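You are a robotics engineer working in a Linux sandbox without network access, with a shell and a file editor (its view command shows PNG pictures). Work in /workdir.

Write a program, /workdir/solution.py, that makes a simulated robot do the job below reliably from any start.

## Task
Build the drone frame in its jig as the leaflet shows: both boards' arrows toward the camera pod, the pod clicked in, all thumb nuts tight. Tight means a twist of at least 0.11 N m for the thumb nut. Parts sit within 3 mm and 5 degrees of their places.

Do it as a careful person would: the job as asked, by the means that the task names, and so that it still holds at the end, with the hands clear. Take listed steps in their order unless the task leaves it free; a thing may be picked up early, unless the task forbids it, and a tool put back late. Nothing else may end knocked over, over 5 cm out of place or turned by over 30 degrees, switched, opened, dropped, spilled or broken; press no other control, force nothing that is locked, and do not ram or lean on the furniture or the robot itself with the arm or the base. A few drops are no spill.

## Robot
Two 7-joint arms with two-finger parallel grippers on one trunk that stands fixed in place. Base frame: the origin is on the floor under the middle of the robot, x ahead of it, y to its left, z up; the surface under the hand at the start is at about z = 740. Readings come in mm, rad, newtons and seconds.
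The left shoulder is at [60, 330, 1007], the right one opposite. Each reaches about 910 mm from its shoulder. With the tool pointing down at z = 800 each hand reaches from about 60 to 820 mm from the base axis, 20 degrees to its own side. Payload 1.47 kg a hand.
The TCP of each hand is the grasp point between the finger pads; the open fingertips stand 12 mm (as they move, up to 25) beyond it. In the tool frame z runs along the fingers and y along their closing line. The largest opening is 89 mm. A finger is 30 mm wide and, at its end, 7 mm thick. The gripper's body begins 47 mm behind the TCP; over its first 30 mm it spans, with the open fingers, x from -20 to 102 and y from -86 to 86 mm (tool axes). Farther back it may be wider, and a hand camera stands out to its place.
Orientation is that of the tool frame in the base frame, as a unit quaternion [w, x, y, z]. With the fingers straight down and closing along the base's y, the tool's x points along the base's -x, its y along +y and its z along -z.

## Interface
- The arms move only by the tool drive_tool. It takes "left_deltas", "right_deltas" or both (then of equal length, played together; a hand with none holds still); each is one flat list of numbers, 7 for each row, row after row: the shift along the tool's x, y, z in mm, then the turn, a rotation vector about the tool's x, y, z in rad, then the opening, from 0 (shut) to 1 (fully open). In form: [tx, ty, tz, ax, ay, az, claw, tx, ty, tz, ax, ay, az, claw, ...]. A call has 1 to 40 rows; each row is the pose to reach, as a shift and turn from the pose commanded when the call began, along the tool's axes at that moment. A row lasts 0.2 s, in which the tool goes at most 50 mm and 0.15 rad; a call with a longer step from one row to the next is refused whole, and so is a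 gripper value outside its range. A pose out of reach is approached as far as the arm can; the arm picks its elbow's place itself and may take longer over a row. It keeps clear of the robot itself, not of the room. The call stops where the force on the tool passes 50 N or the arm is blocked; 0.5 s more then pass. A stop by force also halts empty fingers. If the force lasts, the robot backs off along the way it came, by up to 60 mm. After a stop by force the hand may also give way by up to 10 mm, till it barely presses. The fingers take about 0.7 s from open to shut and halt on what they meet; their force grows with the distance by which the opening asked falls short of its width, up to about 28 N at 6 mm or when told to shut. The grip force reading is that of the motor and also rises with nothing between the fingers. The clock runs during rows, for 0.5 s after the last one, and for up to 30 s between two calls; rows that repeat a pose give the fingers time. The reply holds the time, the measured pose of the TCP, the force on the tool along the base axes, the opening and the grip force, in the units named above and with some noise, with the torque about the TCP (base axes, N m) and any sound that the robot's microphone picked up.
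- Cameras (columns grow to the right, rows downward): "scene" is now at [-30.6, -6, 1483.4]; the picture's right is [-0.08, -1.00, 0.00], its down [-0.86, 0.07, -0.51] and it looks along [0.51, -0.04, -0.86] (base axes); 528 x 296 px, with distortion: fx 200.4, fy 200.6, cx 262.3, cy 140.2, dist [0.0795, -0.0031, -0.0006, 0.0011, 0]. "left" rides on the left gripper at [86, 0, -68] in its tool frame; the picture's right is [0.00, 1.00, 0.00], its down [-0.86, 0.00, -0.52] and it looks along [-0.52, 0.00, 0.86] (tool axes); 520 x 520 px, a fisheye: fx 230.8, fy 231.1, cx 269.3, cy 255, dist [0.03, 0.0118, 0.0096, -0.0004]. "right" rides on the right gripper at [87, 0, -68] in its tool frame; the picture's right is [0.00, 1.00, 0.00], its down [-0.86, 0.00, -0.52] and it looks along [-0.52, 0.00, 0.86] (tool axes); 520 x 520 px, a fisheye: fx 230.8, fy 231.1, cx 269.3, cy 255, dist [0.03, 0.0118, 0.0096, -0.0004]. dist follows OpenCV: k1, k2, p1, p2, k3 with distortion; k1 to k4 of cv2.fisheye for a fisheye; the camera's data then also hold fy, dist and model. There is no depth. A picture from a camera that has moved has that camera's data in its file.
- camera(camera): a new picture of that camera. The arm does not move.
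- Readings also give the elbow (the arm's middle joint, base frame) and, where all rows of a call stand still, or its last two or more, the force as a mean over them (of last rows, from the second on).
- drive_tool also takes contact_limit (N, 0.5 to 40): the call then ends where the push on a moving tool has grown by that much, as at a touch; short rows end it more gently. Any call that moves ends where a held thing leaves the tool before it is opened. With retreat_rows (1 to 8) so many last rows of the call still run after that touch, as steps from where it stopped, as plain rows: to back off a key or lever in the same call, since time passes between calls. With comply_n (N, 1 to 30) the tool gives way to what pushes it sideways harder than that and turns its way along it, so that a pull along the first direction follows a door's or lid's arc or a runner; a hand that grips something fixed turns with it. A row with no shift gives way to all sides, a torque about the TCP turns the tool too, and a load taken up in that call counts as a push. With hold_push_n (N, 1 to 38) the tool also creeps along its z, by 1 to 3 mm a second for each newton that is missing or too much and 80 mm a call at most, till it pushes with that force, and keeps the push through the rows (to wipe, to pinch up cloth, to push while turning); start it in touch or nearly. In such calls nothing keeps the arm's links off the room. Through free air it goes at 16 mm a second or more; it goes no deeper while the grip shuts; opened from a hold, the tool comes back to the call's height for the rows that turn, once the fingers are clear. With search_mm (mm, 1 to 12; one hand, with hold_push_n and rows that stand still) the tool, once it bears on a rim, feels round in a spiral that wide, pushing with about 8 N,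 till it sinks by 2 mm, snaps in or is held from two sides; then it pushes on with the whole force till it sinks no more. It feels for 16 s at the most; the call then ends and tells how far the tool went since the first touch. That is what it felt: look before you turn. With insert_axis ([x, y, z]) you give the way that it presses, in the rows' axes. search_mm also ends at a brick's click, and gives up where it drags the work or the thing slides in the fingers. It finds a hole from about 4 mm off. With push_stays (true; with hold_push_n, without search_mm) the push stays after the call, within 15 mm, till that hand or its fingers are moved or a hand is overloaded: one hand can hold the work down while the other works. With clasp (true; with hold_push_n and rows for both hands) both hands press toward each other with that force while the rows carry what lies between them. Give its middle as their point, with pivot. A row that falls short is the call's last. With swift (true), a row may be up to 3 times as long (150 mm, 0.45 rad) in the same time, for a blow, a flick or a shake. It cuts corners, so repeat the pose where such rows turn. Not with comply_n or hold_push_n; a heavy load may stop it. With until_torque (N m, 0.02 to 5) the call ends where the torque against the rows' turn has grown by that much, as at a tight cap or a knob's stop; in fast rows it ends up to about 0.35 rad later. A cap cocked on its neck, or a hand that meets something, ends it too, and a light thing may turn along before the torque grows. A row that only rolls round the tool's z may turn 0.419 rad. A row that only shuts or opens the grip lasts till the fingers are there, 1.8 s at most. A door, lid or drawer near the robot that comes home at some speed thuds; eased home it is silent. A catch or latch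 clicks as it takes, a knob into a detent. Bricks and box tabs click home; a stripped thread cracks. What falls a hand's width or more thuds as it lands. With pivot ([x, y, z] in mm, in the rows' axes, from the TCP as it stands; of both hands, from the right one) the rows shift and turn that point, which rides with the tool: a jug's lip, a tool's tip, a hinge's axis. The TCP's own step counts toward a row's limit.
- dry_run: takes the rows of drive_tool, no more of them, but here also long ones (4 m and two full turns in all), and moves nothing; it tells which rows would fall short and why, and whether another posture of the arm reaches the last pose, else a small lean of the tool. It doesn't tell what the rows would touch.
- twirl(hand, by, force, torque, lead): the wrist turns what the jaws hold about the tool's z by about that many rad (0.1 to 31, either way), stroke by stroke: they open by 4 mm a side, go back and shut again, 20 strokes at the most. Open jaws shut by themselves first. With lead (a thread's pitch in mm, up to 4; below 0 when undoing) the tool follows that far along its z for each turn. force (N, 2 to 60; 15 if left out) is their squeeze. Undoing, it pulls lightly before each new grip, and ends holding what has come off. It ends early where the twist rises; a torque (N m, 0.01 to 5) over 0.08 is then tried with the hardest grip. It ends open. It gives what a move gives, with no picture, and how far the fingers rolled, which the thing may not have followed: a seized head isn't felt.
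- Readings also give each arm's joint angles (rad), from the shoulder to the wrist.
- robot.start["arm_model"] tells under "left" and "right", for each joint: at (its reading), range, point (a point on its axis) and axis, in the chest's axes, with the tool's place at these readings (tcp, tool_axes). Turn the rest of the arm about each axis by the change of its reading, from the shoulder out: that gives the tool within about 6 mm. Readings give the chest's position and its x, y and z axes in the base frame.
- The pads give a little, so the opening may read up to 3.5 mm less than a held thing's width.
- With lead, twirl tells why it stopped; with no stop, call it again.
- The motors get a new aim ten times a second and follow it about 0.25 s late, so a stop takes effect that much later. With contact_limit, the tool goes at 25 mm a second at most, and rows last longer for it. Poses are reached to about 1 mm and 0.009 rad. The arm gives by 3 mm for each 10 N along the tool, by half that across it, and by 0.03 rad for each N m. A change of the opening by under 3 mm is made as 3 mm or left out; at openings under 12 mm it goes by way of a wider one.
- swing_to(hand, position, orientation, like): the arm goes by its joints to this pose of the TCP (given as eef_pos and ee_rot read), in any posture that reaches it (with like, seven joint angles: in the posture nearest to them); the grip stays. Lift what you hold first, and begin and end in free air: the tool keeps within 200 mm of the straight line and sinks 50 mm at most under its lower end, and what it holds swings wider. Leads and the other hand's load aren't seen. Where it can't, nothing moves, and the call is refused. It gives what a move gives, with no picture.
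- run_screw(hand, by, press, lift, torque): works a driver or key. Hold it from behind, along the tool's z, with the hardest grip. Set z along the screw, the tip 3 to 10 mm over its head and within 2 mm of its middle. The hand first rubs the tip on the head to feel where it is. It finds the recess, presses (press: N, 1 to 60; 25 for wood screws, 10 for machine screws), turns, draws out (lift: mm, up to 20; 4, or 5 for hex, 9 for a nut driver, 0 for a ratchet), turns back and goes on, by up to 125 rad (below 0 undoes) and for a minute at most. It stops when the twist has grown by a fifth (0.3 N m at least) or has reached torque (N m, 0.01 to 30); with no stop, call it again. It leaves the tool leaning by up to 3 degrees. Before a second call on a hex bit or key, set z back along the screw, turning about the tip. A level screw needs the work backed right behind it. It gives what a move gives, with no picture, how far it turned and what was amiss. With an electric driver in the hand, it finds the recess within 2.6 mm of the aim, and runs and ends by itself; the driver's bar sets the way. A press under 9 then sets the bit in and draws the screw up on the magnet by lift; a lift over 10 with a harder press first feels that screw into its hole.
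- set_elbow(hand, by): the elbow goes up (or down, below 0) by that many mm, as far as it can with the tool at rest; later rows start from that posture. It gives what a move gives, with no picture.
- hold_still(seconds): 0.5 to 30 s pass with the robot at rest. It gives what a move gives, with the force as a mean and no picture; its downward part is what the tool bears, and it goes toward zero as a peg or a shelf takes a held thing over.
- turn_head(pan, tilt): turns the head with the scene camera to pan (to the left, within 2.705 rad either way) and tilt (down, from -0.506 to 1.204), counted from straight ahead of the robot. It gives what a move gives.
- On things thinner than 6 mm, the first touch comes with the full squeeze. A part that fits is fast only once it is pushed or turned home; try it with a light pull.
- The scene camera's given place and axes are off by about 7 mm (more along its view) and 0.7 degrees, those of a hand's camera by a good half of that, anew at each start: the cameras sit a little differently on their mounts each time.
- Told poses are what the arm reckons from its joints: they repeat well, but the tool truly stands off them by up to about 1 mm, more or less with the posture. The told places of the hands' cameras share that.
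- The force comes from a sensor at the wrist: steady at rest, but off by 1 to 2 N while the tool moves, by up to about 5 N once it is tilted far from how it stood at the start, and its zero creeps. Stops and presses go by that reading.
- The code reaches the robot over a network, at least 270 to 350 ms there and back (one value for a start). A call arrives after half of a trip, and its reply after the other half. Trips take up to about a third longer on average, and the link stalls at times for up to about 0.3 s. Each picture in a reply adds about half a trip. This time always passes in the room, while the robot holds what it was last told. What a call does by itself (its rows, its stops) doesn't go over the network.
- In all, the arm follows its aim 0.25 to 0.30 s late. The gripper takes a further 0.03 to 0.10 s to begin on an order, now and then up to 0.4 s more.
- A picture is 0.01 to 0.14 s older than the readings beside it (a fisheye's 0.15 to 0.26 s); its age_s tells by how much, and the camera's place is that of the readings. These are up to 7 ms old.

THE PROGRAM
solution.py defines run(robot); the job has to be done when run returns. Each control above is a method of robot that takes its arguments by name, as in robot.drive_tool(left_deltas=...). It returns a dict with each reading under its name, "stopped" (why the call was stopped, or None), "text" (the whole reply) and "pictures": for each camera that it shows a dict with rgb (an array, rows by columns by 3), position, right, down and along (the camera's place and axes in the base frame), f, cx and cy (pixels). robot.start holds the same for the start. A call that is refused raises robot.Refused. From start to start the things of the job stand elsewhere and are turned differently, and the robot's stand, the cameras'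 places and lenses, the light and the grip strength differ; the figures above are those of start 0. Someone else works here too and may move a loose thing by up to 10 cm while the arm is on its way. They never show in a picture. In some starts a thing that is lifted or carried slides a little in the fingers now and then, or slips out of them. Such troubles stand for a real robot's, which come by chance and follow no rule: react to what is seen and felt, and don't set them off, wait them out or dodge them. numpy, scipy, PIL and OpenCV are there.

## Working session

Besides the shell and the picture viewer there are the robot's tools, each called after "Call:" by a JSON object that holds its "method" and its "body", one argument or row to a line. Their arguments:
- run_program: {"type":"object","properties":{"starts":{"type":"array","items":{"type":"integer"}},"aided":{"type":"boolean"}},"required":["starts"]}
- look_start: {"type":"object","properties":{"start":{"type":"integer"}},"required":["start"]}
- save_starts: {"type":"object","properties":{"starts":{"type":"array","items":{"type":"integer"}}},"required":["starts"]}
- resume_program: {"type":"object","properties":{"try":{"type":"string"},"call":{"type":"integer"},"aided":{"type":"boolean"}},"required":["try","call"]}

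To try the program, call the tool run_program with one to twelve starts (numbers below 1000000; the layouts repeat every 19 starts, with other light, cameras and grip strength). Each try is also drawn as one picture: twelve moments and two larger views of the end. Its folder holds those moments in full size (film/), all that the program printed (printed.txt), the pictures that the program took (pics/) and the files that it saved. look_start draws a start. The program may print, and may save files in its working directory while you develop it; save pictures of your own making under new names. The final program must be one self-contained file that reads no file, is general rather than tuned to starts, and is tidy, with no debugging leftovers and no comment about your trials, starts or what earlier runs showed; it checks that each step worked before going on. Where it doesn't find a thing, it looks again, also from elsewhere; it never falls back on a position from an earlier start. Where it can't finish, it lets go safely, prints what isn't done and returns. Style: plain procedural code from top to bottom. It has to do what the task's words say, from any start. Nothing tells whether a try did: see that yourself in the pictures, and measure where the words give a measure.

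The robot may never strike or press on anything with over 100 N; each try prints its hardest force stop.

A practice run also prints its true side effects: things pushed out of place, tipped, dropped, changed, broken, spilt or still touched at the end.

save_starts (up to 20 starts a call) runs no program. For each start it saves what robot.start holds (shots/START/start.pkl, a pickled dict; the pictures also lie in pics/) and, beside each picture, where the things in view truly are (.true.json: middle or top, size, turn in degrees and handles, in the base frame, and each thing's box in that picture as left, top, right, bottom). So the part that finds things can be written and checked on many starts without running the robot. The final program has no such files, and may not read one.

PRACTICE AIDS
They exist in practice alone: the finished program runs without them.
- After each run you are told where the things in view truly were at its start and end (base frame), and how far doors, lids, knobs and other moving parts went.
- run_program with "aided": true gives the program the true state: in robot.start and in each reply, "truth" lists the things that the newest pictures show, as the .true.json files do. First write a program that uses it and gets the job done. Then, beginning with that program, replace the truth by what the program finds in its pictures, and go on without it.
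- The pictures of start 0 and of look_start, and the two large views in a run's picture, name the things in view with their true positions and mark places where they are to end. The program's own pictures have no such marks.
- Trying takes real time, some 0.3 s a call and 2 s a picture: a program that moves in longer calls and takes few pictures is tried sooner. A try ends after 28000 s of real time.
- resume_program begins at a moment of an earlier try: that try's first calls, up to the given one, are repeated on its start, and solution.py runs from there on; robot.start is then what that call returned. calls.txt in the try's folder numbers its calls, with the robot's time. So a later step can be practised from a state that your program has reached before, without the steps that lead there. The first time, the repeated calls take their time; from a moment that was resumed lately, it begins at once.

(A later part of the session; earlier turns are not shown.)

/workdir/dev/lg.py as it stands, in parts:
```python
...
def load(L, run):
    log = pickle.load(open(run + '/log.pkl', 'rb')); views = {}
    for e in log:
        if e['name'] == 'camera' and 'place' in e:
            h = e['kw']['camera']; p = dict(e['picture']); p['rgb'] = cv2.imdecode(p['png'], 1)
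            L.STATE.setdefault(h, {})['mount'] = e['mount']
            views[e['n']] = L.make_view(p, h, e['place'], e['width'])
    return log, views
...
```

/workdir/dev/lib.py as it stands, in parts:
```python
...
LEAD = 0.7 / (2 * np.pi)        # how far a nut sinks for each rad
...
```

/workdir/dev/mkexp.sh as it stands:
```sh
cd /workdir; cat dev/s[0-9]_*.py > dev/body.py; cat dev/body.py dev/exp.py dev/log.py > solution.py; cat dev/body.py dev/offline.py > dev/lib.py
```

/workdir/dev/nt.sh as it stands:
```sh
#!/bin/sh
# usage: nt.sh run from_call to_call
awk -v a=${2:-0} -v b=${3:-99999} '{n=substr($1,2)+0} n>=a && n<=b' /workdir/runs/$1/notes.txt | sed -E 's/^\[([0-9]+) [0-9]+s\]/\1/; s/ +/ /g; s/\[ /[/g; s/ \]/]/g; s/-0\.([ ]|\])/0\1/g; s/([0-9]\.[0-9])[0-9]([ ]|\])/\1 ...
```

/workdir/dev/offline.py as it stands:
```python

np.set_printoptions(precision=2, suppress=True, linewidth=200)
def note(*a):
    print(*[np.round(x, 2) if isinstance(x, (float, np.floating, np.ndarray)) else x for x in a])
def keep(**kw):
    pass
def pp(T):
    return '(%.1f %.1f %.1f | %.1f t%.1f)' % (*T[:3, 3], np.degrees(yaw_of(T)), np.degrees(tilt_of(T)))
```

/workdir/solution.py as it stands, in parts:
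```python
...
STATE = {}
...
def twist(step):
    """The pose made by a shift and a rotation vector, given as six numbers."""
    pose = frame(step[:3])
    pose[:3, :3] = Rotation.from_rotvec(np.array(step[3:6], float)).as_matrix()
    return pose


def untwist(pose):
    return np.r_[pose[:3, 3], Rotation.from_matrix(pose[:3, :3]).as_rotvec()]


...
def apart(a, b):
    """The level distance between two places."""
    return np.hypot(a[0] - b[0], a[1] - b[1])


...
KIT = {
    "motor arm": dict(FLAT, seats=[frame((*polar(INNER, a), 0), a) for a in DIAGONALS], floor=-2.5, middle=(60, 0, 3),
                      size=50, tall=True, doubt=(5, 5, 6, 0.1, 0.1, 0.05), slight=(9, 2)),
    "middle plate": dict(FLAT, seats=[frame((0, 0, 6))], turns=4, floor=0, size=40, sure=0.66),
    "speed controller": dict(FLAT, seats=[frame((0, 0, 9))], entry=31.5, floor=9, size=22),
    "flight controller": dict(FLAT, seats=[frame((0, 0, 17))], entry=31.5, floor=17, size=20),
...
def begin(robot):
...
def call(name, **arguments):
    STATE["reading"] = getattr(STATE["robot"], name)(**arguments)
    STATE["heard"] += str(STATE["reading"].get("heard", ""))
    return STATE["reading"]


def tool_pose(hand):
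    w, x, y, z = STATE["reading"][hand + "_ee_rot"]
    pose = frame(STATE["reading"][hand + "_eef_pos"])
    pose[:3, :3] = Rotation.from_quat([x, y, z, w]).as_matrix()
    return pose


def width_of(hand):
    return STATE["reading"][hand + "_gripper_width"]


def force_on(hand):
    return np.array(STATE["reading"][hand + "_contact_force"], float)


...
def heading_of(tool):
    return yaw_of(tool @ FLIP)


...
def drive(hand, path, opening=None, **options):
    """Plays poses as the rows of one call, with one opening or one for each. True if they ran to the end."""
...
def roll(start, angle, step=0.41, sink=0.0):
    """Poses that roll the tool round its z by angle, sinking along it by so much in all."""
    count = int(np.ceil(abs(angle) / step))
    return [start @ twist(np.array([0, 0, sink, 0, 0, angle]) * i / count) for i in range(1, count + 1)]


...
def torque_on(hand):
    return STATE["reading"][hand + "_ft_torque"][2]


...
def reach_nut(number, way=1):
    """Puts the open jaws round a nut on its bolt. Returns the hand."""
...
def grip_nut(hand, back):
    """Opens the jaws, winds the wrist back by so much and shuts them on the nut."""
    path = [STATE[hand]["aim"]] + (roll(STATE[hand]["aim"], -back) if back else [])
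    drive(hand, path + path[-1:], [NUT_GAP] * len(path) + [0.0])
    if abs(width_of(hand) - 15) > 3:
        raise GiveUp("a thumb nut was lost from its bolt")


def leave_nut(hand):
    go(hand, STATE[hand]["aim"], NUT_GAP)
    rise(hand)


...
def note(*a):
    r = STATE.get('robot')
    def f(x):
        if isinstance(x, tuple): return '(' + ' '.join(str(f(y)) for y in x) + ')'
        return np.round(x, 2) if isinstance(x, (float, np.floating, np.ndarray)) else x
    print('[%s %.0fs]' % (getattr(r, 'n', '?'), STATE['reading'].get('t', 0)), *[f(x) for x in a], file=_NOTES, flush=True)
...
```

```bash
cd /workdir; for r in 020_start42 020_start44; do echo == $r; grep -A9 "twirl the twist" runs/$r/notes.txt | sed -E 's/ +/ /g; s/right_mean.*//' | cut -c1-330; done; grep -B1 -A12 "def steps" runs/020_start42/solution.py; python3 - <<'E'
import pickle
for r in ('020_start42','020_start44'):
    log=pickle.load(open('/workdir/runs/'+r+'/log.pkl','rb'))
    for e in log:
        if e['name']=='twirl': print(e['n'],round(e['real']),e['reply']['t'],e['reply']['text'].split('head pan')[-1].replace('\n',' / ')[:300], '||', e['reply']['text'][:200].replace('\n',' / '))
E
```

```text
== 020_start42
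[615 1245s] twirl the twist at the wrist rose to the torque asked for 0.05, -0.19, 0.0] right_gripper_width: 24.1 right_grip_force: 0.0 right_joint angles: [0.478, 0.534, 0.066, 1.751, -0.051, 0.845, 0.564] right_elbow: [231.0, -238.0, 1233.0] chest position: [-0.0, 0.1, 1007.1] chest axes: [[1.0, 0.0, 0.0], [0.0, 1.0, 0.0], [0.
[622 1257s] step 0.03 -0.04 [-1.3 0.5 0.3] snap
[623 1258s] step 0.06 -0.03 [-0.4 0.7 0.5] snap
[624 1259s] step 0.09 -0.02 [-1. 0.4 0.8] snap
[625 1260s] step 0.12 0.01 [-0.8 -0.2 0.7] snap
[626 1261s] step 0.15 0.02 [-1.2 0.5 0.1] snap
[627 1262s] step 0.18 -0.04 [-1.1 -0.6 0.3] snap
[628 1263s] step 0.21 -0.09 [-0.9 0.1 1. ] snap
[629 1264s] step 0.24 -0.13 [-1. 0.4 0.5] snap
[630 1266s] step 0.27 -0.16 [-0.5 0. 0.1] snap
== 020_start44
[581 1165s] twirl the twist at the wrist rose to the torque asked for : [0.3, -0.19, 0.0] right_gripper_width: 24.1 right_grip_force: 0.0 right_joint angles: [0.269, -0.424, -0.668, 2.365, -0.283, 1.133, 2.3] right_elbow: [-11.9, -384.0, 1291.1] chest position: [-0.2, 0.1, 1007.0] chest axes: [[1.0, 0.0, 0.0], [0.0, 1.0, 0.0], [
[588 1176s] step 0.03 -0.1 [-0.4 -0.1 1.1] snap
[589 1178s] step 0.06 -0.11 [-0.6 -0.3 1.5] snap
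[590 1179s] step 0.09 -0.1 [-0.4 0.4 1.6] snap
[591 1180s] step 0.12 -0.09 [-0.4 -0.4 1.1] snap
[592 1181s] step 0.15 -0.07 [-0.5 -0.3 0.9] snap
[593 1182s] step 0.18 -0.06 [-0.2 -0.4 1. ] snap
[594 1183s] step 0.21 -0.06 [-0.2 -0.3 1.2] snap
[595 1184s] step 0.24 -0.04 [-0.3 -0.2 0.9] snap
[596 1185s] step 0.27 -0.02 [-0.2 0. 1.1] snap
    return -STATE['reading'][hand + '_ft_torque'][2]
def steps(hand, first, m0, top, n=14, size=0.08):
    for k in range(n):
        if abs(turn_now(hand) - first) + size > 5.75: break
        drive(hand, roll(STATE[hand]['aim'], size))
        note('   step', abs(turn_now(hand) - first), round(mz(hand) - m0, 3), force_on(hand), STATE['heard'][-30:])
        if mz(hand) - m0 > top: break
def tighten(seat, number):
    if number == 3: return
    place = (STATE["frame"] @ seat)[:3, 3]
    hand = min(HANDS, key=lambda hand: apart(STATE[hand]["shoulder"], place))
    use(hand)
    first = np.pi + SIDE[hand] * (np.pi - WRIST_STOP - 0.03)
    fly(hand, wound(hand, (*place[:2], TRAVEL), first), 24)
614 274 1170.6 , tilt: [-0.007, 0.937] / fingers rolled: 21.118 / strokes: 7 || t: 1170.6 / left_eef_pos: [389.0, 499.7, 966.9] / left_ee_rot: [-0.001, 0.299, 0.954, -0.001] / left_contact_force: [0.4, -0.8, -0.1] / left_mean force: [0.41, -0.81, 0.03] / left_ft_torque: [0.11, 0.06, 0.0] / l
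615 440 1244.6 , tilt: [-0.007, 0.937] / fingers rolled: 16.458 / strokes: 8 / stopped: the twist at the wrist rose to the torque asked for || t: 1244.6 / left_eef_pos: [389.0, 499.7, 966.9] / left_ee_rot: [-0.001, 0.299, 0.954, -0.001] / left_contact_force: [0.5, -0.8, 0.0] / left_mean force: [0.47, -0.75, 0.06] / left_ft_torque: [0.11, 0.09, 0.01] / l
579 256 1077.9 , tilt: [0.223, 0.967] / fingers rolled: 21.118 / strokes: 7 || t: 1077.9 / left_eef_pos: [564.1, 19.3, 822.5] / left_ee_rot: [0.004, -0.004, 1.0, -0.004] / left_contact_force: [-0.3, 0.4, 1.1] / left_mean force: [-0.47, 0.16, 0.96] / left_ft_torque: [-0.06, -0.03, 0.04] / le
580 362 1145.3 , tilt: [0.223, 0.967] / fingers rolled: 15.813 / strokes: 7 || t: 1145.3 / left_eef_pos: [563.4, 18.7, 821.3] / left_ee_rot: [0.004, 0.05, 0.999, -0.009] / left_contact_force: [-0.5, 0.1, 1.2] / left_mean force: [-0.6, -0.1, 1.05] / left_ft_torque: [-0.01, -0.06, 0.04] / lef
581 100 1164.9 , tilt: [0.223, 0.967] / fingers rolled: 0.297 / strokes: 2 / stopped: the twist at the wrist rose to the torque asked for || t: 1164.9 / left_eef_pos: [562.9, 18.6, 821.1] / left_ee_rot: [0.007, 0.97, -0.244, 0.006] / left_contact_force: [-0.8, 0.0, 1.2] / left_mean force: [-0.56, 0.0, 1.12] / left_ft_torque: [0.0, -0.12, 0.04] / left_
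```

```bash
cd /workdir/dev; sh nt.sh 022_start52 335 530 200; echo; sh nt.sh 022_start54 400 600 200 | grep -v frame
```

```text
338 frame [0.8 -0.3 -0.3] (0.4 114)
341 take top plate left (409.9 297.9 752.7 | 87.0 t0.0) x 0 yaw 180 lean 0 cost 4.3 
344 seen (410.2 297.8 752.9 | 87.0 t0.0) 0.8 281 0.88
347 shut 56.2 [0.1 -0.1 0.3] tips -4.38
351 in hand [-0.3 0.3 0.2 -0.0 0.0 0.1] 0.8 g 27.6
351 frame [0.8 -0.2 -0.4] (0.6 59)
354 in hand [-0.2 0.3 0.2 -0.0 0.0 0.1] 0.8 g 27.4
356 down [-0.1 -0.3 0.5] [0. -0.1 0.8] 
360 frame [0.5 -0.0 -0.8] (0.7 281)
360 seated [-0.0 -0.0 0.1 -0.0 -0.2 -0.1] 0.72
364 frame [1.5 -0.4 -0.8] (0.6 261)
367 take thumb nut right (368.0 -188.7 741.4 | 90.0 t0.0) x 0 yaw 0 lean 0 cost 0.3 
370 seen (368.0 -187.4 739.5 | 90.0 t0.0) 1.0 54 0.98
373 shut 15.1 [0.3 0.7 0.9] tips 1.64
377 in hand [-0.2 0.0 -0.1 0 0.1 0] 0.7 g 28.3
377 frame [1.2 -0.4 -0.8] (0.6 262)
380 in hand [-0.2 0.0 0.0 0 0.1 0] 0.9 g 27.6
382 down [0.0 0.1 0.8] [-0.8 -0.2 3.6] 
386 frame [1.2 -0.2 -0.7] (0.5 234)
386 seated [-0.2 -0.1 0.7 0.0 0.0 0.] 0.99
389 take thumb nut right (348.5 -307.2 739.8 | 180.0 t0.0) x 0 yaw 0 lean 0 cost 0.4 
392 seen (348.6 -307.8 740.1 | 180.0 t0.0) 1.0 54 1.0
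395 shut 15.5 [0.5 1.2 0.9] tips 1.39
399 in hand [0.0 0 -0.2 0. 0.0 0.] 0.8 g 27.6
399 frame [1.7 -0.4 -0.9] (0.6 214)
402 in hand [0.0 -0.0 -0.3 0. 0.0 0] 0.9 g 28.8
404 down [0.4 -0.0 6.0] [-0.1 -0.2 1.3] T
405 search [-1.5 -3.9 2.0] [2.2 1.5 0.8] stopped in row 4 (right hand): it sank and bears again, or is held from two sides; the commanded pose is now the measured one
409 frame [0.2 0.1 -0.7] (0.6 199)
409 seated [-0.3 -0.2 0.1 -0.0 -0.0 0] 0.85
412 take thumb nut right (451.6 -436.5 739.3 | 90.0 t0.0) x 0 yaw 0 lean 0 cost 0.3 
415 seen (451.4 -436.5 740.2 | 90.0 t0.0) 1.0 54 0.86
418 shut 15.5 [0.3 0.5 0.7] tips 1.58
422 in hand [0.2 0.0 0.0 0. 0.0 0.] 0.9 g 28.3
422 frame [-0.5 0.7 -0.3] (0.6 157)
425 in hand [0.1 0.0 -0.1 0.0 -0.0 0] 0.9 g 28.0
427 down [1.2 0.4 5.4] [-2.7 -1.4 8.9] 
428 search [1.9 2.1 1.5] [-1.2 -0.2 3.3] stopped in row 4 (right hand): it sank and bears again, or is held from two sides; the commanded pose is now the measured one
432 frame [1.9 -0.9 -0.3] (0.5 168)
432 seated [-0.2 -0.2 1.9 0.0 0.0 0] 0.98
435 take thumb nut right (491.3 -224.2 745.9 | 90.0 t0.0) x -10.5 yaw 0 lean 0 cost 1.7 
438 seen (491.2 -224.3 745.2 | 90.0 t0.0) 1.0 54 0.92
441 shut 14.4 [0.4 0.2 0.9] tips 1.93
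445 in hand [-0.2 -0.0 0.0 0. 0.2 0] 1.0 g 27.7
445 frame [1.4 -1.1 -0.0] (0.5 173)
448 in hand [-0.1 0.0 -0.1 0 0.0 0] 1.0 g 28.1
450 down [0.0 0.0 1.3] [-2. 0.4 2.8] 
454 frame [0.8 -1.4 -0.4] (0.5 146)
454 seated [-0.1 0.5 1.6 -0.0 0.0 0] 0.97
457 frame [0.5 -2.7 -0.3] (0.6 144)
457 nut 0 right [0.1 -0.1 0.] (0.7 53)
478 frame [1.3 -1.6 -0.2] (0.6 150)
478 nut 2 right [-0.2 -0.3 0.] (1.0 53)
492 resisted 28.5 -0.0 [1.1 0.8 0.9] stopped in row 3 (right hand): the torque grew by the amount asked; the commanded pose is now the measured one
494 resisted 31.0 -0.0 [0.5 0.7 0.6] stopped in row 8 (right hand): the torque grew by the amount asked; the commanded pose is now the measured one
501 frame [0.9 -0.8 -0.6] (0.7 125)
501 nut 1 right [1.5 -0.0 0.] (0.7 54)
513 resisted 24.7 -0.0 [0.1 0. 0.6] stopped in row 8 (right hand): the torque grew by the amount asked; the commanded pose is now the measured one
515 resisted 27.2 -0.0 [0. 0.4 0.7] stopped in row 8 (right hand): the torque grew by the amount asked; the commanded pose is now the measured one
517 resisted 32.8 -0.0 [0.6 -0.1 0.5] stopped in row 14 (right hand): the torque grew by the amount asked; the commanded pose is now the measured one
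522 frame [-0.5 -2.9 -0.0] (0.7 154)
522 nut 3 right [-0.2 0.8 0.] (0.9 53)

401 in hand [0.2 0.0 -0.2 0 0.2 0] 1.0 g 27.0
404 in hand [0.2 0.0 -0.3 -0.0 0.2 0] 1.0 g 27.8
406 down [-0.2 -0.2 0.0] [-0.2 -0.3 -0.6] 
410 seated [0.1 0.0 2.3 -0.0 0.0 0.] 0.67
417 take top plate left (464.7 358.6 752.0 | 81.6 t0.0) x 0 yaw 180 lean 0 cost 2.3 
420 seen (464.7 358.8 752.7 | 81.5 t0.0) 0.8 279 0.84
423 shut 56.1 [0.2 0.3 0.4] tips -4.92
427 in hand [-0.8 0.1 -0.1 -0.1 -0.1 0.4] 0.8 g 26.9
430 in hand [-0.8 0.0 -0.1 -0.1 -0.2 0.4] 0.8 g 27.1
432 down [0.4 0.1 0.1] [0.4 0.1 0.2] 
436 seated [-0.2 0.0 -0.4 0.0 0.1 0.1] 0.81
439 not arrived right (497.8 33.0 865.0 | -90.5 t0.0) (496.7 34.8 864.0 | -90.2 t0.3) [0.7 0.4 0. 1.7 0 0.9 2.2]
445 take thumb nut right (490.1 -312.9 745.4 | 75.0 t0.0) x 0 yaw 0 lean 0 cost 0.1 
448 seen (490.3 -312.8 745.2 | 75.0 t0.0) 1.0 54 0.98
451 shut 15.6 [0. -0.6 -0.5] tips 1.12
455 in hand [0.0 0.0 -0.4 0. -0.0 0] 1.0 g 27.6
458 in hand [-0.0 0.0 -0.3 0. 0.0 0] 0.9 g 27.8
460 down [0.0 -0.5 1.] [-1.4 -1.5 2.6] 
464 seated [-0.3 0.3 0.1 -0.0 0.0 0] 0.98
467 take thumb nut right (461.1 -145.1 740.1 | 90.0 t0.0) x 0 yaw 0 lean 0 cost 1.6 
470 seen (461.1 -144.8 739.7 | 90.0 t0.0) 1.0 54 0.9
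473 shut 15.6 [-0.1 -0.5 -0.3] tips 1.73
477 in hand [0.2 -0.0 -0.4 0 0.0 0] 0.7 g 28.1
480 in hand [0.2 -0.0 -0.5 -0.0 -0.1 0.] 1.0 g 27.5
482 down [0.2 -0.4 0.7] [-0.5 -1.9 1.2] 
486 seated [-0.4 -0.4 0.6 0.0 0 0] 0.99
489 take thumb nut right (343.1 -307.3 739.7 | 30.0 t0.0) x 0 yaw 0 lean 0 cost 0.2 
492 seen (343.4 -306.9 739.4 | 30.0 t0.0) 1.0 54 1.0
495 shut 15.6 [-0.2 -0.5 -0.4] tips 1.56
499 in hand [0.3 0.0 -0.5 0. -0.0 0] 0.9 g 27.8
502 in hand [0.2 0.0 -0.5 0. -0.1 0] 0.9 g 27.6
504 down [0.3 -0.1 1.0] [-0.2 -0.6 1.8] 
508 seated [-0.4 0.1 1.0 0.0 -0.0 0.] 0.99
511 take thumb nut right (505.8 -178.9 745.9 | 90.0 t0.0) x -10.5 yaw 0 lean 0 cost 1.8 
514 seen (506.3 -178.8 744.7 | 90.0 t0.0) 1.0 54 0.94
517 shut 15.3 [-0.5 -0.3 -0.3] tips 1.33
521 in hand [-0.0 0.0 -0.6 0 -0.0 0] 1.0 g 27.9
524 in hand [0.0 0.0 -0.6 0 -0.0 0] 1.0 g 28.2
526 down [-0.2 0.0 0.9] [-1.8 -0.7 1.6] 
530 seated [-0.3 0.4 0.5 -0.0 -0.0 0.] 0.99
533 nut 0 right [0.2 -0.7 0.] (0.9 53)
554 nut 2 right [-0.6 -0.1 0.] (1.0 53)
575 nut 1 right [1.5 -0.5 0.] (1.0 53)
587 resisted 27.9 -0.0 [-0.3 -0.7 0.] stopped in row 14 (right hand): the torque grew by the amount asked; the commanded pose is now the measured one
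589 resisted 30.5 0.0 [-0.3 -0.2 0.2] stopped in row 8 (right hand): the torque grew by the amount asked; the commanded pose is now the measured one
591 resisted 33.0 0.0 [-0.3 -0.3 0.4] stopped in row 8 (right hand): the torque grew by the amount asked; the commanded pose is now the measured one
596 nut 3 right [-0.6 -0.0 0.] (0.9 53)
```

```bash
cd /workdir; ls shots | head -3; f=$(ls shots/*/pics/*scene*.true.json | head -1); python3 - "$f" <<'E'
import json,sys
t=json.load(open(sys.argv[1]))
print(type(t))
for x in (t if isinstance(t,list) else t.get('things',t)):
    if 'nut' in str(x): print(x)
E
sed -n '636,646p' runs/022_start52/calls.txt | cut -c1-150; sh dev/nt.sh 022_start52 620 665; cat dev/lg.py; cat dev/t39.py | head -40
```

```text
0
1
10
<class 'dict'>
{'name': 'thumb nut', 'centre': [255.0, -242.0, 745.0], 'size': [16.0, 16.0, 10.0], 'yaw': -139.0, 'tilt': 0, 'foot_top_z': [740.0, 750.0]}
{'name': 'thumb nut', 'centre': [405.0, -145.0, 745.0], 'size': [16.0, 16.0, 10.0], 'yaw': -20.0, 'tilt': 0, 'foot_top_z': [740.0, 750.0]}
{'name': 'thumb nut', 'centre': [420.0, -277.0, 751.0], 'size': [16.0, 16.0, 10.0], 'yaw': 47.0, 'tilt': 0, 'foot_top_z': [745.0, 756.0]}
{'name': 'thumb nut', 'centre': [406.0, -342.0, 751.0], 'size': [16.0, 16.0, 10.0], 'yaw': -34.0, 'tilt': 0, 'foot_top_z': [745.0, 756.0]}
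636 1208.2 s hold_still
637 1208.5 s camera
638 1211.6 s drive_tool
639 1213.0 s hold_still
640 1213.3 s camera
641 1216.9 s drive_tool
642 1218.2 s hold_still
643 1218.6 s camera
644 1220.5 s drive_tool
645 1222.2 s drive_tool
646 1223.6 s hold_still
620 frame [-0.8 -2.5 0.1] (0.7 153)
620 nut 3 right [0.1 0.0 0.] (0.9 53)
624 resisted 37.9 -0.0 [1. 1. 0.5] stopped in row 9 (right hand): the torque grew by the amount asked; the commanded pose is now the measured one
631 frame [1.4 -2.1 -0.0] (0.7 93)
631 arm 45 right 0 0 6.7 1.4 (0.7 245)
634 frame [0.5 -2.8 0.1] (0.5 120)
634 arm 135 right 0 0 6.7 1.0 (0.7 245)
637 frame [1.1 -2.0 0.3] (0.6 119)
637 arm -135 right 0 0 6.7 0.7 (0.7 245)
640 frame [-0.0 -0.2 0.3] (0.6 63)
640 arm -45 right 180 0 6.8 0.1 (0.7 234)
643 frame [0.7 -1.5 0.7] (0.5 145)
643 nut 0 right [1.6 0.4 0.] (0.6 53)
661 tight [6 9 14 7 0 7 14 14 20 23] zero -0.0 snap
import pickle, cv2, numpy as np
np.set_printoptions(precision=2, suppress=True, linewidth=200)
def load(L, run):
    log = pickle.load(open(run + '/log.pkl', 'rb')); views = {}
    for e in log:
        if e['name'] == 'camera' and 'place' in e:
            h = e['kw']['camera']; p = dict(e['picture']); p['rgb'] = cv2.imdecode(p['png'], 1)
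            L.STATE.setdefault(h, {})['mount'] = e['mount']
            views[e['n']] = L.make_view(p, h, e['place'], e['width'])
    return log, views
def pp(T):
    import lib as L
    return '(%.1f %.1f %.1f | %.1f t%.1f)' % (*T[:3, 3], np.degrees(L.yaw_of(T)), np.degrees(L.tilt_of(T)))
import lib as L, lg, numpy as np, pickle
from scipy.spatial.transform import Rotation as R
log,views=lg.load(L,'/workdir/runs/021_start46')
b=[e for e in log if e.get('what')=='built'][0]
class Mock:
    class Refused(Exception): pass
    def __init__(s,reading):
        s.r=dict(reading); s.n=0; s.ang=[0.]*4; s.tq=0
    def put(s,h,T,w=None):
        x,y,z,ww=R.from_matrix(T[:3,:3]).as_quat(); s.r[h+'_ee_rot']=[ww,x,y,z]; s.r[h+'_eef_pos']=list(T[:3,3])
        j=list(s.r[h+'_joint angles']); j[2]=j[4]=0; t=j[6]+np.pi; j[6]=t+L.wrap(L.turn_of(h,T)-t)-np.pi; s.r[h+'_joint angles']=j
        assert abs(j[6])<3.05,j
        if w is not None: s.r[h+'_gripper_width']=w
    def drive_tool(s,**kw):
        s.n+=1; h='left' if 'left_deltas' in kw else 'right'; rows=np.reshape(kw[h+'_deltas'],(-1,7)); assert 1<=len(rows)<=40
        T0=prev=L.tool_pose(h); s.r['stopped']=None
        for row in rows:
            T=T0@L.twist(row); d=L.untwist(L.inverse(prev)@T); prev=T
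            assert np.linalg.norm(d[:3])<=50 and (np.linalg.norm(d[3:])<=.15 or np.linalg.norm(d[3:5])<1e-3 and abs(d[5])<.419),d
            near=[i for i in range(4) if L.apart((L.STATE['frame']@L.KIT['thumb nut']['seats'][i])[:3,3],T[:3,3])<3 and T[2,3]<830]
            w=max(row[6]*88.7,15 if near else 0); s.put(h,T,w); s.tq=0
            if near and w==15:
                s.ang[near[0]]+=d[5]; s.tq=max(0,.2*(s.ang[near[0]]-37))
                if s.tq>kw.get('until_torque',9): s.r['stopped']='torque'; break
        s.r[h+'_ft_torque']=[0,0,s.tq]; return dict(s.r)
    def hold_still(s,**kw): s.r['stopped']=None; return dict(s.r)
    def swing_to(s,**kw): raise s.Refused()
rd=[e for e in log if e.get('n')==b['n']-1 and 'reply' in e][0]['reply']
L.STATE.update(b['state']); L.STATE.update(robot=Mock(rd),reading=rd,held=None)
for h in L.HANDS: L.STATE[h]['aim']=L.tool_pose(h)
L.look=lambda h: dict(views[454],hand=h)
rng=np.random.default_rng(0)
L.fit=lambda v,sh,g,*a: g@L.frame(yaw=rng.normal()*.02*(sh is L.SHAPES['motor arm'])); L.agreement=lambda *a:(.9,100)
out=[]; L.note=lambda *a: out.append(a)
L.tighten_nuts(); print(L.STATE['robot'].ang,L.STATE['turned'],L.STATE['robot'].n); L.withdraw()
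print([ (a[0].strip(),a[1]) for a in out if 'frame' not in a[0]])
```

```bash
cd /workdir/dev; cat > mkstate.py <<'E'
import pickle, sys, numpy as np
log=pickle.load(open('/workdir/runs/'+sys.argv[1]+'/log.pkl','rb'))
s=[e for e in log if e.get('what')=='end'][0]['state']
L=lambda T: np.round(T,6).tolist()
print('''

def restore(robot):
    begin(robot)
    STATE['left']['mount'] = np.array(%s)
    STATE['right']['mount'] = np.array(%s)
    STATE['left']['shoulder'] = np.array(%s); STATE['right']['shoulder'] = np.array(%s)
    STATE['jig'] = twist(untwist(np.array(%s)))
    STATE['frame'] = twist(untwist(np.array(%s)))
    STATE['mounted'] = [(k, s) for k in KIT for s in KIT[k]['seats']]
    STATE['turned'] = %s
    STATE['finder'] = 'right'
''' % (L(s['left']['mount']),L(s['right']['mount']),L(s['left']['shoulder']),L(s['right']['shoulder']),L(s['jig']),L(s['frame']),[round(float(x),2) for x in s.get('turned',[])]))
E
python3 mkstate.py 022_start52 > state52.py; cat state52.py | cut -c1-150; cat state52.py > exp.py; cat >> exp.py <<'E'

def nut_truth(hand):
    r = STATE['robot'].camera(camera=hand)
    p = tool_pose(hand)[:3, 3]
    t = [x for x in r.get('truth', []) if x.get('name') == 'thumb nut']
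    t = min(t, key=lambda x: apart(x['centre'], p), default=None)
    top = [x for x in r.get('truth', []) if 'top' in x.get('name', '')]
    return t and (t['centre'], t['yaw'], t['tilt']), top and (top[0]['centre'], top[0]['yaw'], top[0]['tilt'])

def run(robot):
    restore(robot)
    STATE['left']['parked'] = True
    for number, n in ((2, 46), (1, 40)):
        hand = reach_nut(number)
        zero = np.mean([call("hold_still", seconds=0.5)[hand + "_ft_torque"][2] for _ in range(3)])
        note('before', nut_truth(hand))
        grip_nut(hand, 0)
        note('gripped', width_of(hand), nut_truth(hand))
        for k in range(n):
            drive(hand, roll(STATE[hand]['aim'], 0.12))
            note(k, 'head %.0f' % np.degrees(heading_of(tool_pose(hand))), 'T', torque_on(hand) - zero, 'w', width_of(hand), force_on(hand), nut_truth(hand))
        leave_nut(hand)
E
sh mkexp.sh; cd ..; python3 -c "import ast;ast.parse(open('solution.py').read())"; grep -n "arm_model" dev/s*.py | cut -c1-120; python3 - <<'E'
import pickle
log=pickle.load(open('/workdir/runs/022_start52/log.pkl','rb'))
for e in log:
    if e.get('n') in (638,639,640) and 'reply' in e: print(e['n'],e['name'],list(e['reply'].keys()))
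print(sum(e['real'] for e in log if 'reply' in e and e['n']<=640))
E
grep -n "arm_model" /workdir/runs/01[1-3]_start0/solution.py | head -3
```

```text
def restore(robot):
    begin(robot)
    STATE['left']['mount'] = np.array([[-0.001564, -0.853123, -0.521708, 88.35476], [0.99999, 0.000874, -0.004427, -1.383467], [0.004233, -0.52171, 0.
    STATE['right']['mount'] = np.array([[-0.002644, -0.851806, -0.52385, 87.430426], [0.99999, -0.000413, -0.004376, 0.823936], [0.003511, -0.523857, 
    STATE['left']['shoulder'] = np.array([59.768, 329.924, 1007.1]); STATE['right']['shoulder'] = np.array([60.032, -330.076, 1007.1])
    STATE['jig'] = twist(untwist(np.array([[-0.004114, -0.999992, 0.0, 530.062413], [0.999992, -0.004114, 0.0, -49.706914], [0.0, 0.0, 1.0, 751.797313
    STATE['frame'] = twist(untwist(np.array([[-0.003535, -0.999994, 0.0, 532.85518], [0.999994, -0.003535, 0.0, -48.897479], [0.0, 0.0, 1.0, 751.79731
    STATE['mounted'] = [(k, s) for k in KIT for s in KIT[k]['seats']]
    STATE['turned'] = [37.76, 38.08, 36.55, 37.95]
    STATE['finder'] = 'right'

dev/s4_motion.py:24:                       "shoulder": chest + np.array(robot.start["arm_model"][hand]["point"][0]) @ ax
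dev/sol_022.py:516:                       "shoulder": chest + np.array(robot.start["arm_model"][hand]["point"][0]) @ axe
638 drive_tool ['stopped', 'text', 't', 'left_eef_pos', 'left_ee_rot', 'left_contact_force', 'left_mean force', 'left_ft_torque', 'left_gripper_width', 'left_grip_force', 'left_joint angles', 'left_elbow', 'right_eef_pos', 'right_ee_rot', 'right_contact_force', 'right_mean force', 'right_ft_torque', 'right_gripper_width', 'right_grip_force', 'right_joint angles', 'right_elbow', "right joints allow a turn about the tool's z of", 'chest position', 'chest axes', 'head pan, tilt']
639 hold_still ['stopped', 'text', 't', 'left_eef_pos', 'left_ee_rot', 'left_contact_force', 'left_mean force', 'left_ft_torque', 'left_gripper_width', 'left_grip_force', 'left_joint angles', 'left_elbow', 'right_eef_pos', 'right_ee_rot', 'right_contact_force', 'right_mean force', 'right_ft_torque', 'right_gripper_width', 'right_grip_force', 'right_joint angles', 'right_elbow', 'chest position', 'chest axes', 'head pan, tilt']
640 camera ['stopped', 'text', 'taken']
3638.087290763855
```

Call:
{"method": "resume_program", "body": {
  "try": "022_start52",
  "call": 639,
  "aided": true
}}

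```text
start 52: the program ran to its end; ended at 1393 s after 198 calls; force stops 0; side effects: none; picture: runs/023_start52/film.png
truly, at the start (base frame, mm): motor arm middle [553.0, 311.0, 772.0], turned -3.0 degrees; motor arm middle [549.0, 253.0, 772.0], turned -3.0 degrees; motor arm middle [706.0, 220.0, 759.0], turned -125.0 degrees; motor arm middle [543.0, 137.0, 772.0], turned -3.0 degrees; middle plate middle [403.0, 162.0, 755.0], turned -93.0 degrees; top plate middle [409.0, 279.0, 756.0], turned -93.0 degrees; speed controller middle [418.0, -260.0, 757.0], turned -90.0 degrees; flight controller middle [418.0, -342.0, 757.0], turned -90.0 degrees; spacer middle [743.0, -189.0, 754.0], turned 78.0 degrees; spacer middle [694.0, -211.0, 754.0], turned -36.0 degrees; spacer middle [651.0, -278.0, 754.0], turned -155.0 degrees; spacer middle [594.0, -362.0, 759.0], turned 31.0 degrees; thumb nut middle [491.0, -225.0, 751.0], turned 107.0 degrees; thumb nut middle [368.0, -188.0, 745.0], turned -33.0 degrees; thumb nut middle [452.0, -437.0, 745.0], turned 43.0 degrees; thumb nut middle [349.0, -308.0, 745.0], turned 133.0 degrees
truly, at the end (base frame, mm): motor arm middle [475.0, -108.0, 772.0], turned -133.0 degrees; motor arm middle [589.0, 10.0, 772.0], turned 46.0 degrees; motor arm middle [473.0, 9.0, 772.0], turned 136.0 degrees; motor arm middle [591.0, -106.0, 772.0], turned -44.0 degrees; middle plate middle [532.0, -49.0, 760.0], turned -90.0 degrees; top plate middle [532.0, -67.0, 793.0], turned -90.0 degrees; speed controller middle [531.0, -48.0, 766.0], turned -90.0 degrees; flight controller middle [531.0, -48.0, 774.0], turned -90.0 degrees; spacer middle [565.0, -81.0, 776.0], turned -160.0 degrees; spacer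 middle [499.0, -81.0, 776.0], turned 68.0 degrees; spacer middle [565.0, -15.0, 776.0], turned 12.0 degrees; spacer middle [499.0, -16.0, 776.0], turned -24.0 degrees; thumb nut middle [565.0, -15.0, 798.0], turned 137.0 degrees; thumb nut middle [499.0, -16.0, 798.0], turned -28.0 degrees; thumb nut middle [565.0, -81.0, 798.0], turned -161.0 degrees; thumb nut middle [499.0, -82.0, 798.0], turned 172.0 degrees
real 1953 s, began 15:19:05
```

```bash
cd /workdir; sed -E 's/^\[([0-9]+) [0-9]+s\]//; s/ +/ /g; s/\.0([],])/\1/g; s/\[ /[/g' runs/023_start52/notes.txt | cut -c1-130
```

```text
 frame [1.36 -2.7 0.36] (0.61 142)
 nut 2 right [-0.4 -0.17 0. ] (0.91 53)
 before (([565, -82, 798] 130.0 0) ([532, -67, 793] -90.0 0))
 gripped 15.5 (([565, -82, 798] 130.0 0) ([532, -68, 793] -90.0 0))
 0 head -0 T -0.01 w 15.5 [1.3 0.1 0.6] (([565, -81, 798] 123.0 0) ([532, -67, 793] -90.0 0))
 1 head -7 T 0.0 w 15.5 [1.2 -0.2 0.5] (([565, -81, 798] 116.0 0) ([532, -67, 793] -90.0 0))
 2 head -14 T 0.06 w 15.1 [0.6 0.2 0.6] (([565, -82, 798] 109.0 0) ([532, -67, 793] -90.0 0))
 3 head -21 T 0.05 w 15.1 [0.3 -1.8 1.6] (([565, -81, 798] 102.0 0) ([532, -67, 793] -90.0 0))
 4 head -28 T 0.05 w 15.1 [0.9 -1.8 0.8] (([565, -81, 798] 95.0 0) ([532, -67, 793] -90.0 0))
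 5 head -34 T 0.03 w 15.1 [0. -2.2 0.7] (([565, -81, 798] 88.0 0) ([532, -67, 793] -90.0 0))
 6 head -42 T 0.04 w 15.1 [0.5 -2. 0.9] (([565, -81, 798] 80.0 0) ([532, -67, 793] -90.0 0))
 7 head -48 T 0.03 w 15.1 [-0.1 -2.3 0.7] (([565, -81, 798] 73.0 0) ([532, -67, 793] -90.0 0))
 8 head -55 T 0.03 w 15.1 [0.8 -2.7 0.9] (([565, -81, 798] 66.0 0) ([532, -67, 793] -90.0 0))
 9 head -62 T 0.04 w 15.1 [0.2 -2.9 0.9] (([565, -81, 798] 59.0 0) ([532, -67, 793] -90.0 0))
 10 head -69 T 0.04 w 15.1 [0.1 -2.4 0.8] (([565, -81, 798] 52.0 0) ([532, -67, 793] -90.0 0))
 11 head -76 T 0.05 w 15.1 [-2.9 -3.8 2.2] (([565, -81, 798] 45.0 0) ([532, -67, 793] -90.0 0))
 12 head -83 T 0.06 w 15.1 [-2.7 -4.6 2.6] (([565, -81, 798] 38.0 0) ([532, -67, 793] -90.0 0))
 13 head -90 T 0.07 w 15.1 [-2.5 -2.8 1.7] (([565, -81, 798] 31.0 0) ([532, -67, 793] -90.0 0))
 14 head -96 T 0.12 w 15.1 [-3.2 -4.9 2.9] (([565, -81, 798] 24.0 0) ([532, -67, 793] -90.0 0))
 15 head -103 T 0.06 w 15.1 [-2.3 -3.3 1.8] (([565, -81, 798] 17.0 0) ([532, -67, 793] -90.0 0))
 16 head -111 T 0.05 w 15.1 [-2.3 -3.5 2.4] (([565, -81, 798] 10.0 0) ([532, -67, 793] -90.0 0))
 17 head -117 T 0.08 w 15.1 [-1.7 -2.7 1.8] (([565, -81, 798] 3.0 0) ([532, -67, 793] -90.0 0))
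 18 head -124 T 0.03 w 15.1 [-3.9 -3.4 3.5] (([565, -81, 798] -4.0 0) ([532, -67, 793] -90.0 0))
 19 head -131 T 0.08 w 15.1 [-4.1 -3.2 3.7] (([565, -81, 798] -11.0 0) ([532, -67, 793] -90.0 0))
 20 head -138 T 0.08 w 15.1 [-4. -3.4 3.5] (([565, -81, 798] -18.0 0) ([532, -67, 793] -90.0 0))
 21 head -144 T 0.1 w 15.1 [-3.8 -3.4 3.4] (([565, -81, 798] -25.0 0) ([532, -67, 793] -90.0 0))
 22 head -152 T 0.09 w 15.1 [-3.4 -3.1 2.9] (([565, -81, 798] -32.0 0) ([532, -67, 793] -90.0 0))
 23 head -158 T 0.08 w 15.1 [-3.5 -3.1 2.6] (([565, -81, 798] -39.0 0) ([532, -67, 793] -90.0 0))
 24 head -165 T 0.08 w 15.1 [-3.5 -3.2 2.8] (([565, -81, 798] -46.0 0) ([532, -67, 793] -90.0 0))
 25 head -172 T 0.09 w 15.1 [-3.5 -2.5 2.7] (([565, -81, 798] -53.0 0) ([532, -67, 793] -90.0 0))
 26 head -179 T 0.1 w 15.1 [-2.6 -2.1 2.4] (([565, -81, 798] -60.0 0) ([532, -67, 793] -90.0 0))
 27 head 174 T 0.09 w 15.1 [-2.8 -1.6 2.5] (([565, -81, 798] -67.0 0) ([532, -67, 793] -90.0 0))
 28 head 167 T 0.07 w 15.1 [-2.5 -1.5 2.7] (([565, -81, 798] -74.0 0) ([532, -67, 793] -90.0 0))
 29 head 161 T 0.07 w 15.1 [-3. -1.7 2.5] (([565, -81, 798] -81.0 0) ([532, -67, 793] -90.0 0))
 30 head 154 T 0.08 w 15.1 [-3. -2. 2.5] (([565, -81, 798] -88.0 0) ([532, -67, 793] -90.0 0))
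 31 head 147 T 0.09 w 15.1 [-3.2 -1.7 2.3] (([565, -81, 798] -95.0 0) ([532, -67, 793] -90.0 0))
 32 head 140 T 0.08 w 15.1 [-2.6 -1.4 2.8] (([565, -81, 798] -102.0 0) ([532, -67, 793] -90.0 0))
 33 head 133 T 0.09 w 15.1 [-2.7 -1.8 2.9] (([565, -81, 798] -109.0 0) ([532, -67, 793] -90.0 0))
 34 head 126 T 0.09 w 15.1 [-2. -1.8 2.3] (([565, -81, 798] -116.0 0) ([532, -67, 793] -90.0 0))
 35 head 119 T 0.1 w 15.1 [-1.6 0.3 1.9] (([565, -81, 798] -123.0 0) ([532, -67, 793] -90.0 0))
 36 head 112 T 0.08 w 15.1 [-3. 0.1 1.7] (([565, -81, 798] -129.0 0) ([532, -67, 793] -90.0 0))
 37 head 105 T 0.09 w 15.1 [-1.7 1.9 1.1] (([565, -81, 798] -137.0 0) ([532, -67, 793] -90.0 0))
 38 head 98 T 0.1 w 15.1 [-2.1 1.4 0.4] (([565, -82, 798] -143.0 0) ([532, -68, 793] -90.0 0))
 39 head 92 T 0.2 w 15.5 [-2.7 -0.1 1.6] (([565, -82, 798] -144.0 0) ([532, -68, 793] -90.0 0))
 40 head 85 T 0.15 w 15.5 [-2.9 -0.6 2.1] (([565, -82, 798] -144.0 0) ([532, -68, 793] -90.0 0))
 41 head 78 T 0.09 w 15.5 [-3.3 -0.7 1.4] (([565, -82, 798] -149.0 0) ([532, -68, 793] -90.0 0))
 42 head 71 T 0.11 w 15.5 [-3.1 0.2 1.3] (([565, -82, 798] -155.0 0) ([532, -68, 793] -90.0 0))
 43 head 64 T 0.19 w 15.5 [-2.8 -0.6 1.5] (([565, -82, 798] -160.0 0) ([532, -68, 793] -90.0 0))
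 44 head 57 T 0.18 w 15.5 [-3.2 -0.7 1.7] (([565, -82, 798] -163.0 0) ([532, -68, 793] -90.0 0))
 45 head 50 T 0.15 w 15.5 [-5. -2.2 2.6] (([565, -82, 798] -163.0 0) ([532, -68, 793] -90.0 0))
 frame [0.9 -2.76 0.44] (0.62 126)
 nut 1 right [0.65 0.57 0. ] (0.6 53)
 before (([499, -82, 798] 46.0 0) ([532, -68, 793] -90.0 0))
 gripped 15.5 (([499, -82, 798] 46.0 0) ([532, -67, 793] -90.0 0))
 0 head 3 T 0.0 w 15.5 [1.6 -0.3 1. ] (([498, -82, 798] 38.0 0) ([532, -67, 793] -90.0 0))
 1 head -4 T -0.01 w 15.5 [0.3 0.1 0.8] (([498, -82, 798] 31.0 0) ([532, -67, 793] -90.0 0))
 2 head -11 T 0.0 w 15.5 [-0.3 -1.4 1.5] (([499, -82, 798] 25.0 0) ([532, -67, 793] -90.0 0))
 3 head -18 T 0.01 w 15.5 [-0.1 -1.8 0.7] (([499, -82, 798] 17.0 0) ([532, -67, 793] -90.0 0))
 4 head -24 T 0.01 w 15.5 [-0.3 -2.4 1. ] (([498, -82, 798] 10.0 0) ([532, -67, 793] -90.0 0))
 5 head -32 T 0.02 w 15.5 [-0.1 -3.1 1.2] (([499, -82, 798] 3.0 0) ([532, -67, 793] -90.0 0))
 6 head -38 T 0.01 w 15.5 [-1.8 -3.5 2.4] (([499, -82, 798] -4.0 0) ([532, -67, 793] -90.0 0))
 7 head -45 T 0.02 w 15.5 [-2.4 -2.8 2.4] (([499, -82, 798] -11.0 0) ([532, -67, 793] -90.0 0))
 8 head -52 T 0.02 w 15.5 [-2.3 -4. 2.6] (([499, -82, 798] -18.0 0) ([532, -67, 793] -90.0 0))
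 9 head -59 T 0.03 w 15.5 [-2.8 -3.3 2.8] (([499, -82, 798] -25.0 0) ([532, -67, 793] -90.0 0))
 10 head -66 T 0.03 w 15.5 [-2.1 -2.6 2.4] (([499, -82, 798] -32.0 0) ([532, -67, 793] -90.0 0))
 11 head -73 T 0.03 w 15.5 [-2.8 -4.2 3.3] (([499, -82, 798] -40.0 0) ([532, -67, 793] -90.0 0))
 12 head -79 T 0.19 w 15.5 [-3.5 -3.8 3.9] (([499, -82, 798] -42.0 0) ([532, -67, 793] -90.0 0))
 13 head -86 T 0.11 w 15.5 [-2.9 -2.3 2.2] (([499, -82, 798] -43.0 0) ([532, -67, 793] -90.0 0))
 14 head -93 T 0.08 w 15.5 [-3.3 -1. 2.6] (([499, -82, 798] -43.0 0) ([532, -67, 793] -90.0 0))
 15 head -100 T 0.0 w 15.1 [-2.8 -1.1 2.7] (([499, -82, 798] -43.0 0) ([532, -67, 793] -90.0 0))
 16 head -107 T 0.0 w 14.8 [-2.7 0.2 1.9] (([499, -82, 798] -43.0 0) ([532, -67, 793] -90.0 0))
 17 head -114 T 0.03 w 14.8 [-2.1 0.2 1. ] (([499, -82, 798] -49.0 0) ([532, -67, 793] -90.0 0))
 18 head -121 T 0.06 w 14.8 [-2.4 1.1 0.9] (([499, -82, 798] -55.0 0) ([532, -67, 793] -90.0 0))
 19 head -128 T 0.06 w 14.8 [-2. 0.5 1.4] (([499, -82, 798] -62.0 0) ([532, -67, 793] -90.0 0))
 20 head -134 T 0.06 w 14.8 [-2.4 0. 1.7] (([499, -82, 798] -68.0 0) ([532, -67, 793] -90.0 0))
 21 head -141 T 0.07 w 14.8 [-2.4 0.4 1.6] (([499, -82, 798] -75.0 0) ([532, -67, 793] -90.0 0))
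 22 head -148 T 0.07 w 14.8 [-2.3 0.7 0.9] (([499, -82, 798] -82.0 0) ([532, -67, 793] -90.0 0))
 23 head -155 T 0.07 w 14.8 [-2.6 0.4 1.1] (([499, -82, 798] -89.0 0) ([532, -67, 793] -90.0 0))
 24 head -162 T 0.07 w 14.8 [-2.7 0.3 1.4] (([499, -82, 798] -95.0 0) ([532, -67, 793] -90.0 0))
 25 head -169 T 0.07 w 14.8 [-2.6 0.3 1.6] (([499, -82, 798] -102.0 0) ([532, -67, 793] -90.0 0))
 26 head -176 T 0.05 w 14.8 [-2.6 0.5 1.4] (([499, -82, 798] -109.0 0) ([532, -67, 793] -90.0 0))
 27 head 178 T 0.22 w 14.8 [-1.8 0.1 1.1] (([499, -82, 798] -112.0 0) ([532, -67, 793] -90.0 0))
 28 head 170 T 0.09 w 14.8 [-0.8 0.3 0.6] (([499, -82, 798] -119.0 0) ([532, -67, 793] -90.0 0))
 29 head 163 T 0.07 w 14.8 [-0.5 -1.8 0.8] (([499, -81, 798] -126.0 0) ([532, -67, 793] -90.0 0))
 30 head 157 T 0.09 w 14.8 [-2. -2.2 2.1] (([499, -81, 798] -133.0 0) ([532, -67, 793] -90.0 0))
 31 head 150 T 0.11 w 14.8 [-2.1 -1.9 1.5] (([499, -81, 798] -140.0 0) ([532, -67, 793] -90.0 0))
 32 head 143 T 0.09 w 14.8 [-2.6 -1.6 1.9] (([499, -82, 798] -147.0 0) ([532, -67, 793] -90.0 0))
 33 head 136 T 0.12 w 14.8 [-2.8 -2.2 3. ] (([499, -82, 798] -154.0 0) ([532, -67, 793] -90.0 0))
 34 head 129 T 0.09 w 14.8 [-2.1 -1.8 2.2] (([499, -82, 798] -161.0 0) ([532, -67, 793] -90.0 0))
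 35 head 122 T 0.08 w 14.8 [-1.8 -2.2 1.7] (([499, -82, 798] -168.0 0) ([532, -67, 793] -90.0 0))
 36 head 115 T 0.06 w 14.8 [-2.2 -1.9 1.9] (([499, -82, 798] -174.0 0) ([532, -67, 793] -90.0 0))
 37 head 109 T 0.07 w 14.8 [-3.1 -3.5 3.1] (([499, -82, 798] 179.0 0) ([532, -67, 793] -90.0 0))
 38 head 102 T 0.13 w 14.8 [-1.7 -1. 0.6] (([499, -81, 798] 173.0 0) ([532, -67, 793] -90.0 0))
 39 head 95 T 0.2 w 15.1 [-1.4 -2.2 0.6] (([499, -81, 798] 172.0 0) ([532, -67, 793] -90.0 0))
```

```bash
cd /workdir/dev; python3 - <<'E'
e=open('exp.py').read()
e=e[:e.index("def run(robot):")]+'''def run(robot):
    restore(robot)
    STATE['left']['parked'] = True
    for number, strokes, size, n in ((2, 3, 0.7, 8), (1, 3, 0.7, 8), (0, 1, 0.35, 10)):
        hand = reach_nut(number)
        zero = np.mean([call("hold_still", seconds=0.5)[hand + "_ft_torque"][2] for _ in range(2)])
        for stroke in range(strokes):
            grip_nut(hand, size * n * (stroke > 0))
            note('gripped', width_of(hand), nut_truth(hand)[0])
            for k in range(n):
                drive(hand, roll(STATE[hand]['aim'], size, sink=size * LEAD * 0.5))
                note(k, 'head %.0f' % np.degrees(heading_of(tool_pose(hand))), 'T', torque_on(hand) - zero, 'w', width_of(hand), force_on(hand), nut_truth(hand)[0], STATE['heard'])
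        leave_nut(hand)
'''
open('exp.py','w').write(e)
E
sh mkexp.sh
```

```text
(no output)
```

Call:
{"method": "resume_program", "body": {
  "try": "022_start52",
  "call": 639,
  "aided": true
}}

```text
start 52: the program ran to its end; ended at 1392 s after 157 calls; force stops 0; side effects: none; picture: runs/024_start52/film.png
truly, at the start (base frame, mm): motor arm middle [553.0, 311.0, 772.0], turned -3.0 degrees; motor arm middle [549.0, 253.0, 772.0], turned -3.0 degrees; motor arm middle [706.0, 220.0, 759.0], turned -125.0 degrees; motor arm middle [543.0, 137.0, 772.0], turned -3.0 degrees; middle plate middle [403.0, 162.0, 755.0], turned -93.0 degrees; top plate middle [409.0, 279.0, 756.0], turned -93.0 degrees; speed controller middle [418.0, -260.0, 757.0], turned -90.0 degrees; flight controller middle [418.0, -342.0, 757.0], turned -90.0 degrees; spacer middle [743.0, -189.0, 754.0], turned 78.0 degrees; spacer middle [694.0, -211.0, 754.0], turned -36.0 degrees; spacer middle [651.0, -278.0, 754.0], turned -155.0 degrees; spacer middle [594.0, -362.0, 759.0], turned 31.0 degrees; thumb nut middle [491.0, -225.0, 751.0], turned 107.0 degrees; thumb nut middle [368.0, -188.0, 745.0], turned -33.0 degrees; thumb nut middle [452.0, -437.0, 745.0], turned 43.0 degrees; thumb nut middle [349.0, -308.0, 745.0], turned 133.0 degrees
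truly, at the end (base frame, mm): motor arm middle [472.0, -108.0, 772.0], turned -134.0 degrees; motor arm middle [589.0, 8.0, 772.0], turned 45.0 degrees; motor arm middle [473.0, 9.0, 772.0], turned 135.0 degrees; motor arm middle [588.0, -108.0, 772.0], turned -45.0 degrees; middle plate middle [531.0, -50.0, 760.0], turned -90.0 degrees; top plate middle [530.0, -68.0, 793.0], turned -91.0 degrees; speed controller middle [529.0, -50.0, 766.0], turned -91.0 degrees; flight controller middle [529.0, -50.0, 774.0], turned -91.0 degrees; spacer middle [563.0, -82.0, 776.0], turned -161.0 degrees; spacer middle [497.0, -82.0, 776.0], turned 67.0 degrees; spacer middle [498.0, -16.0, 776.0], turned -25.0 degrees; thumb nut middle [564.0, -17.0, 798.0], turned 136.0 degrees; thumb nut middle [498.0, -16.0, 798.0], turned -71.0 degrees; thumb nut middle [563.0, -83.0, 798.0], turned 119.0 degrees; thumb nut middle [497.0, -82.0, 798.0], turned 114.0 degrees; camera pod middle [531.0, 24.0, 774.0], turned -91.0 degrees
real 1495 s, began 15:54:03
```

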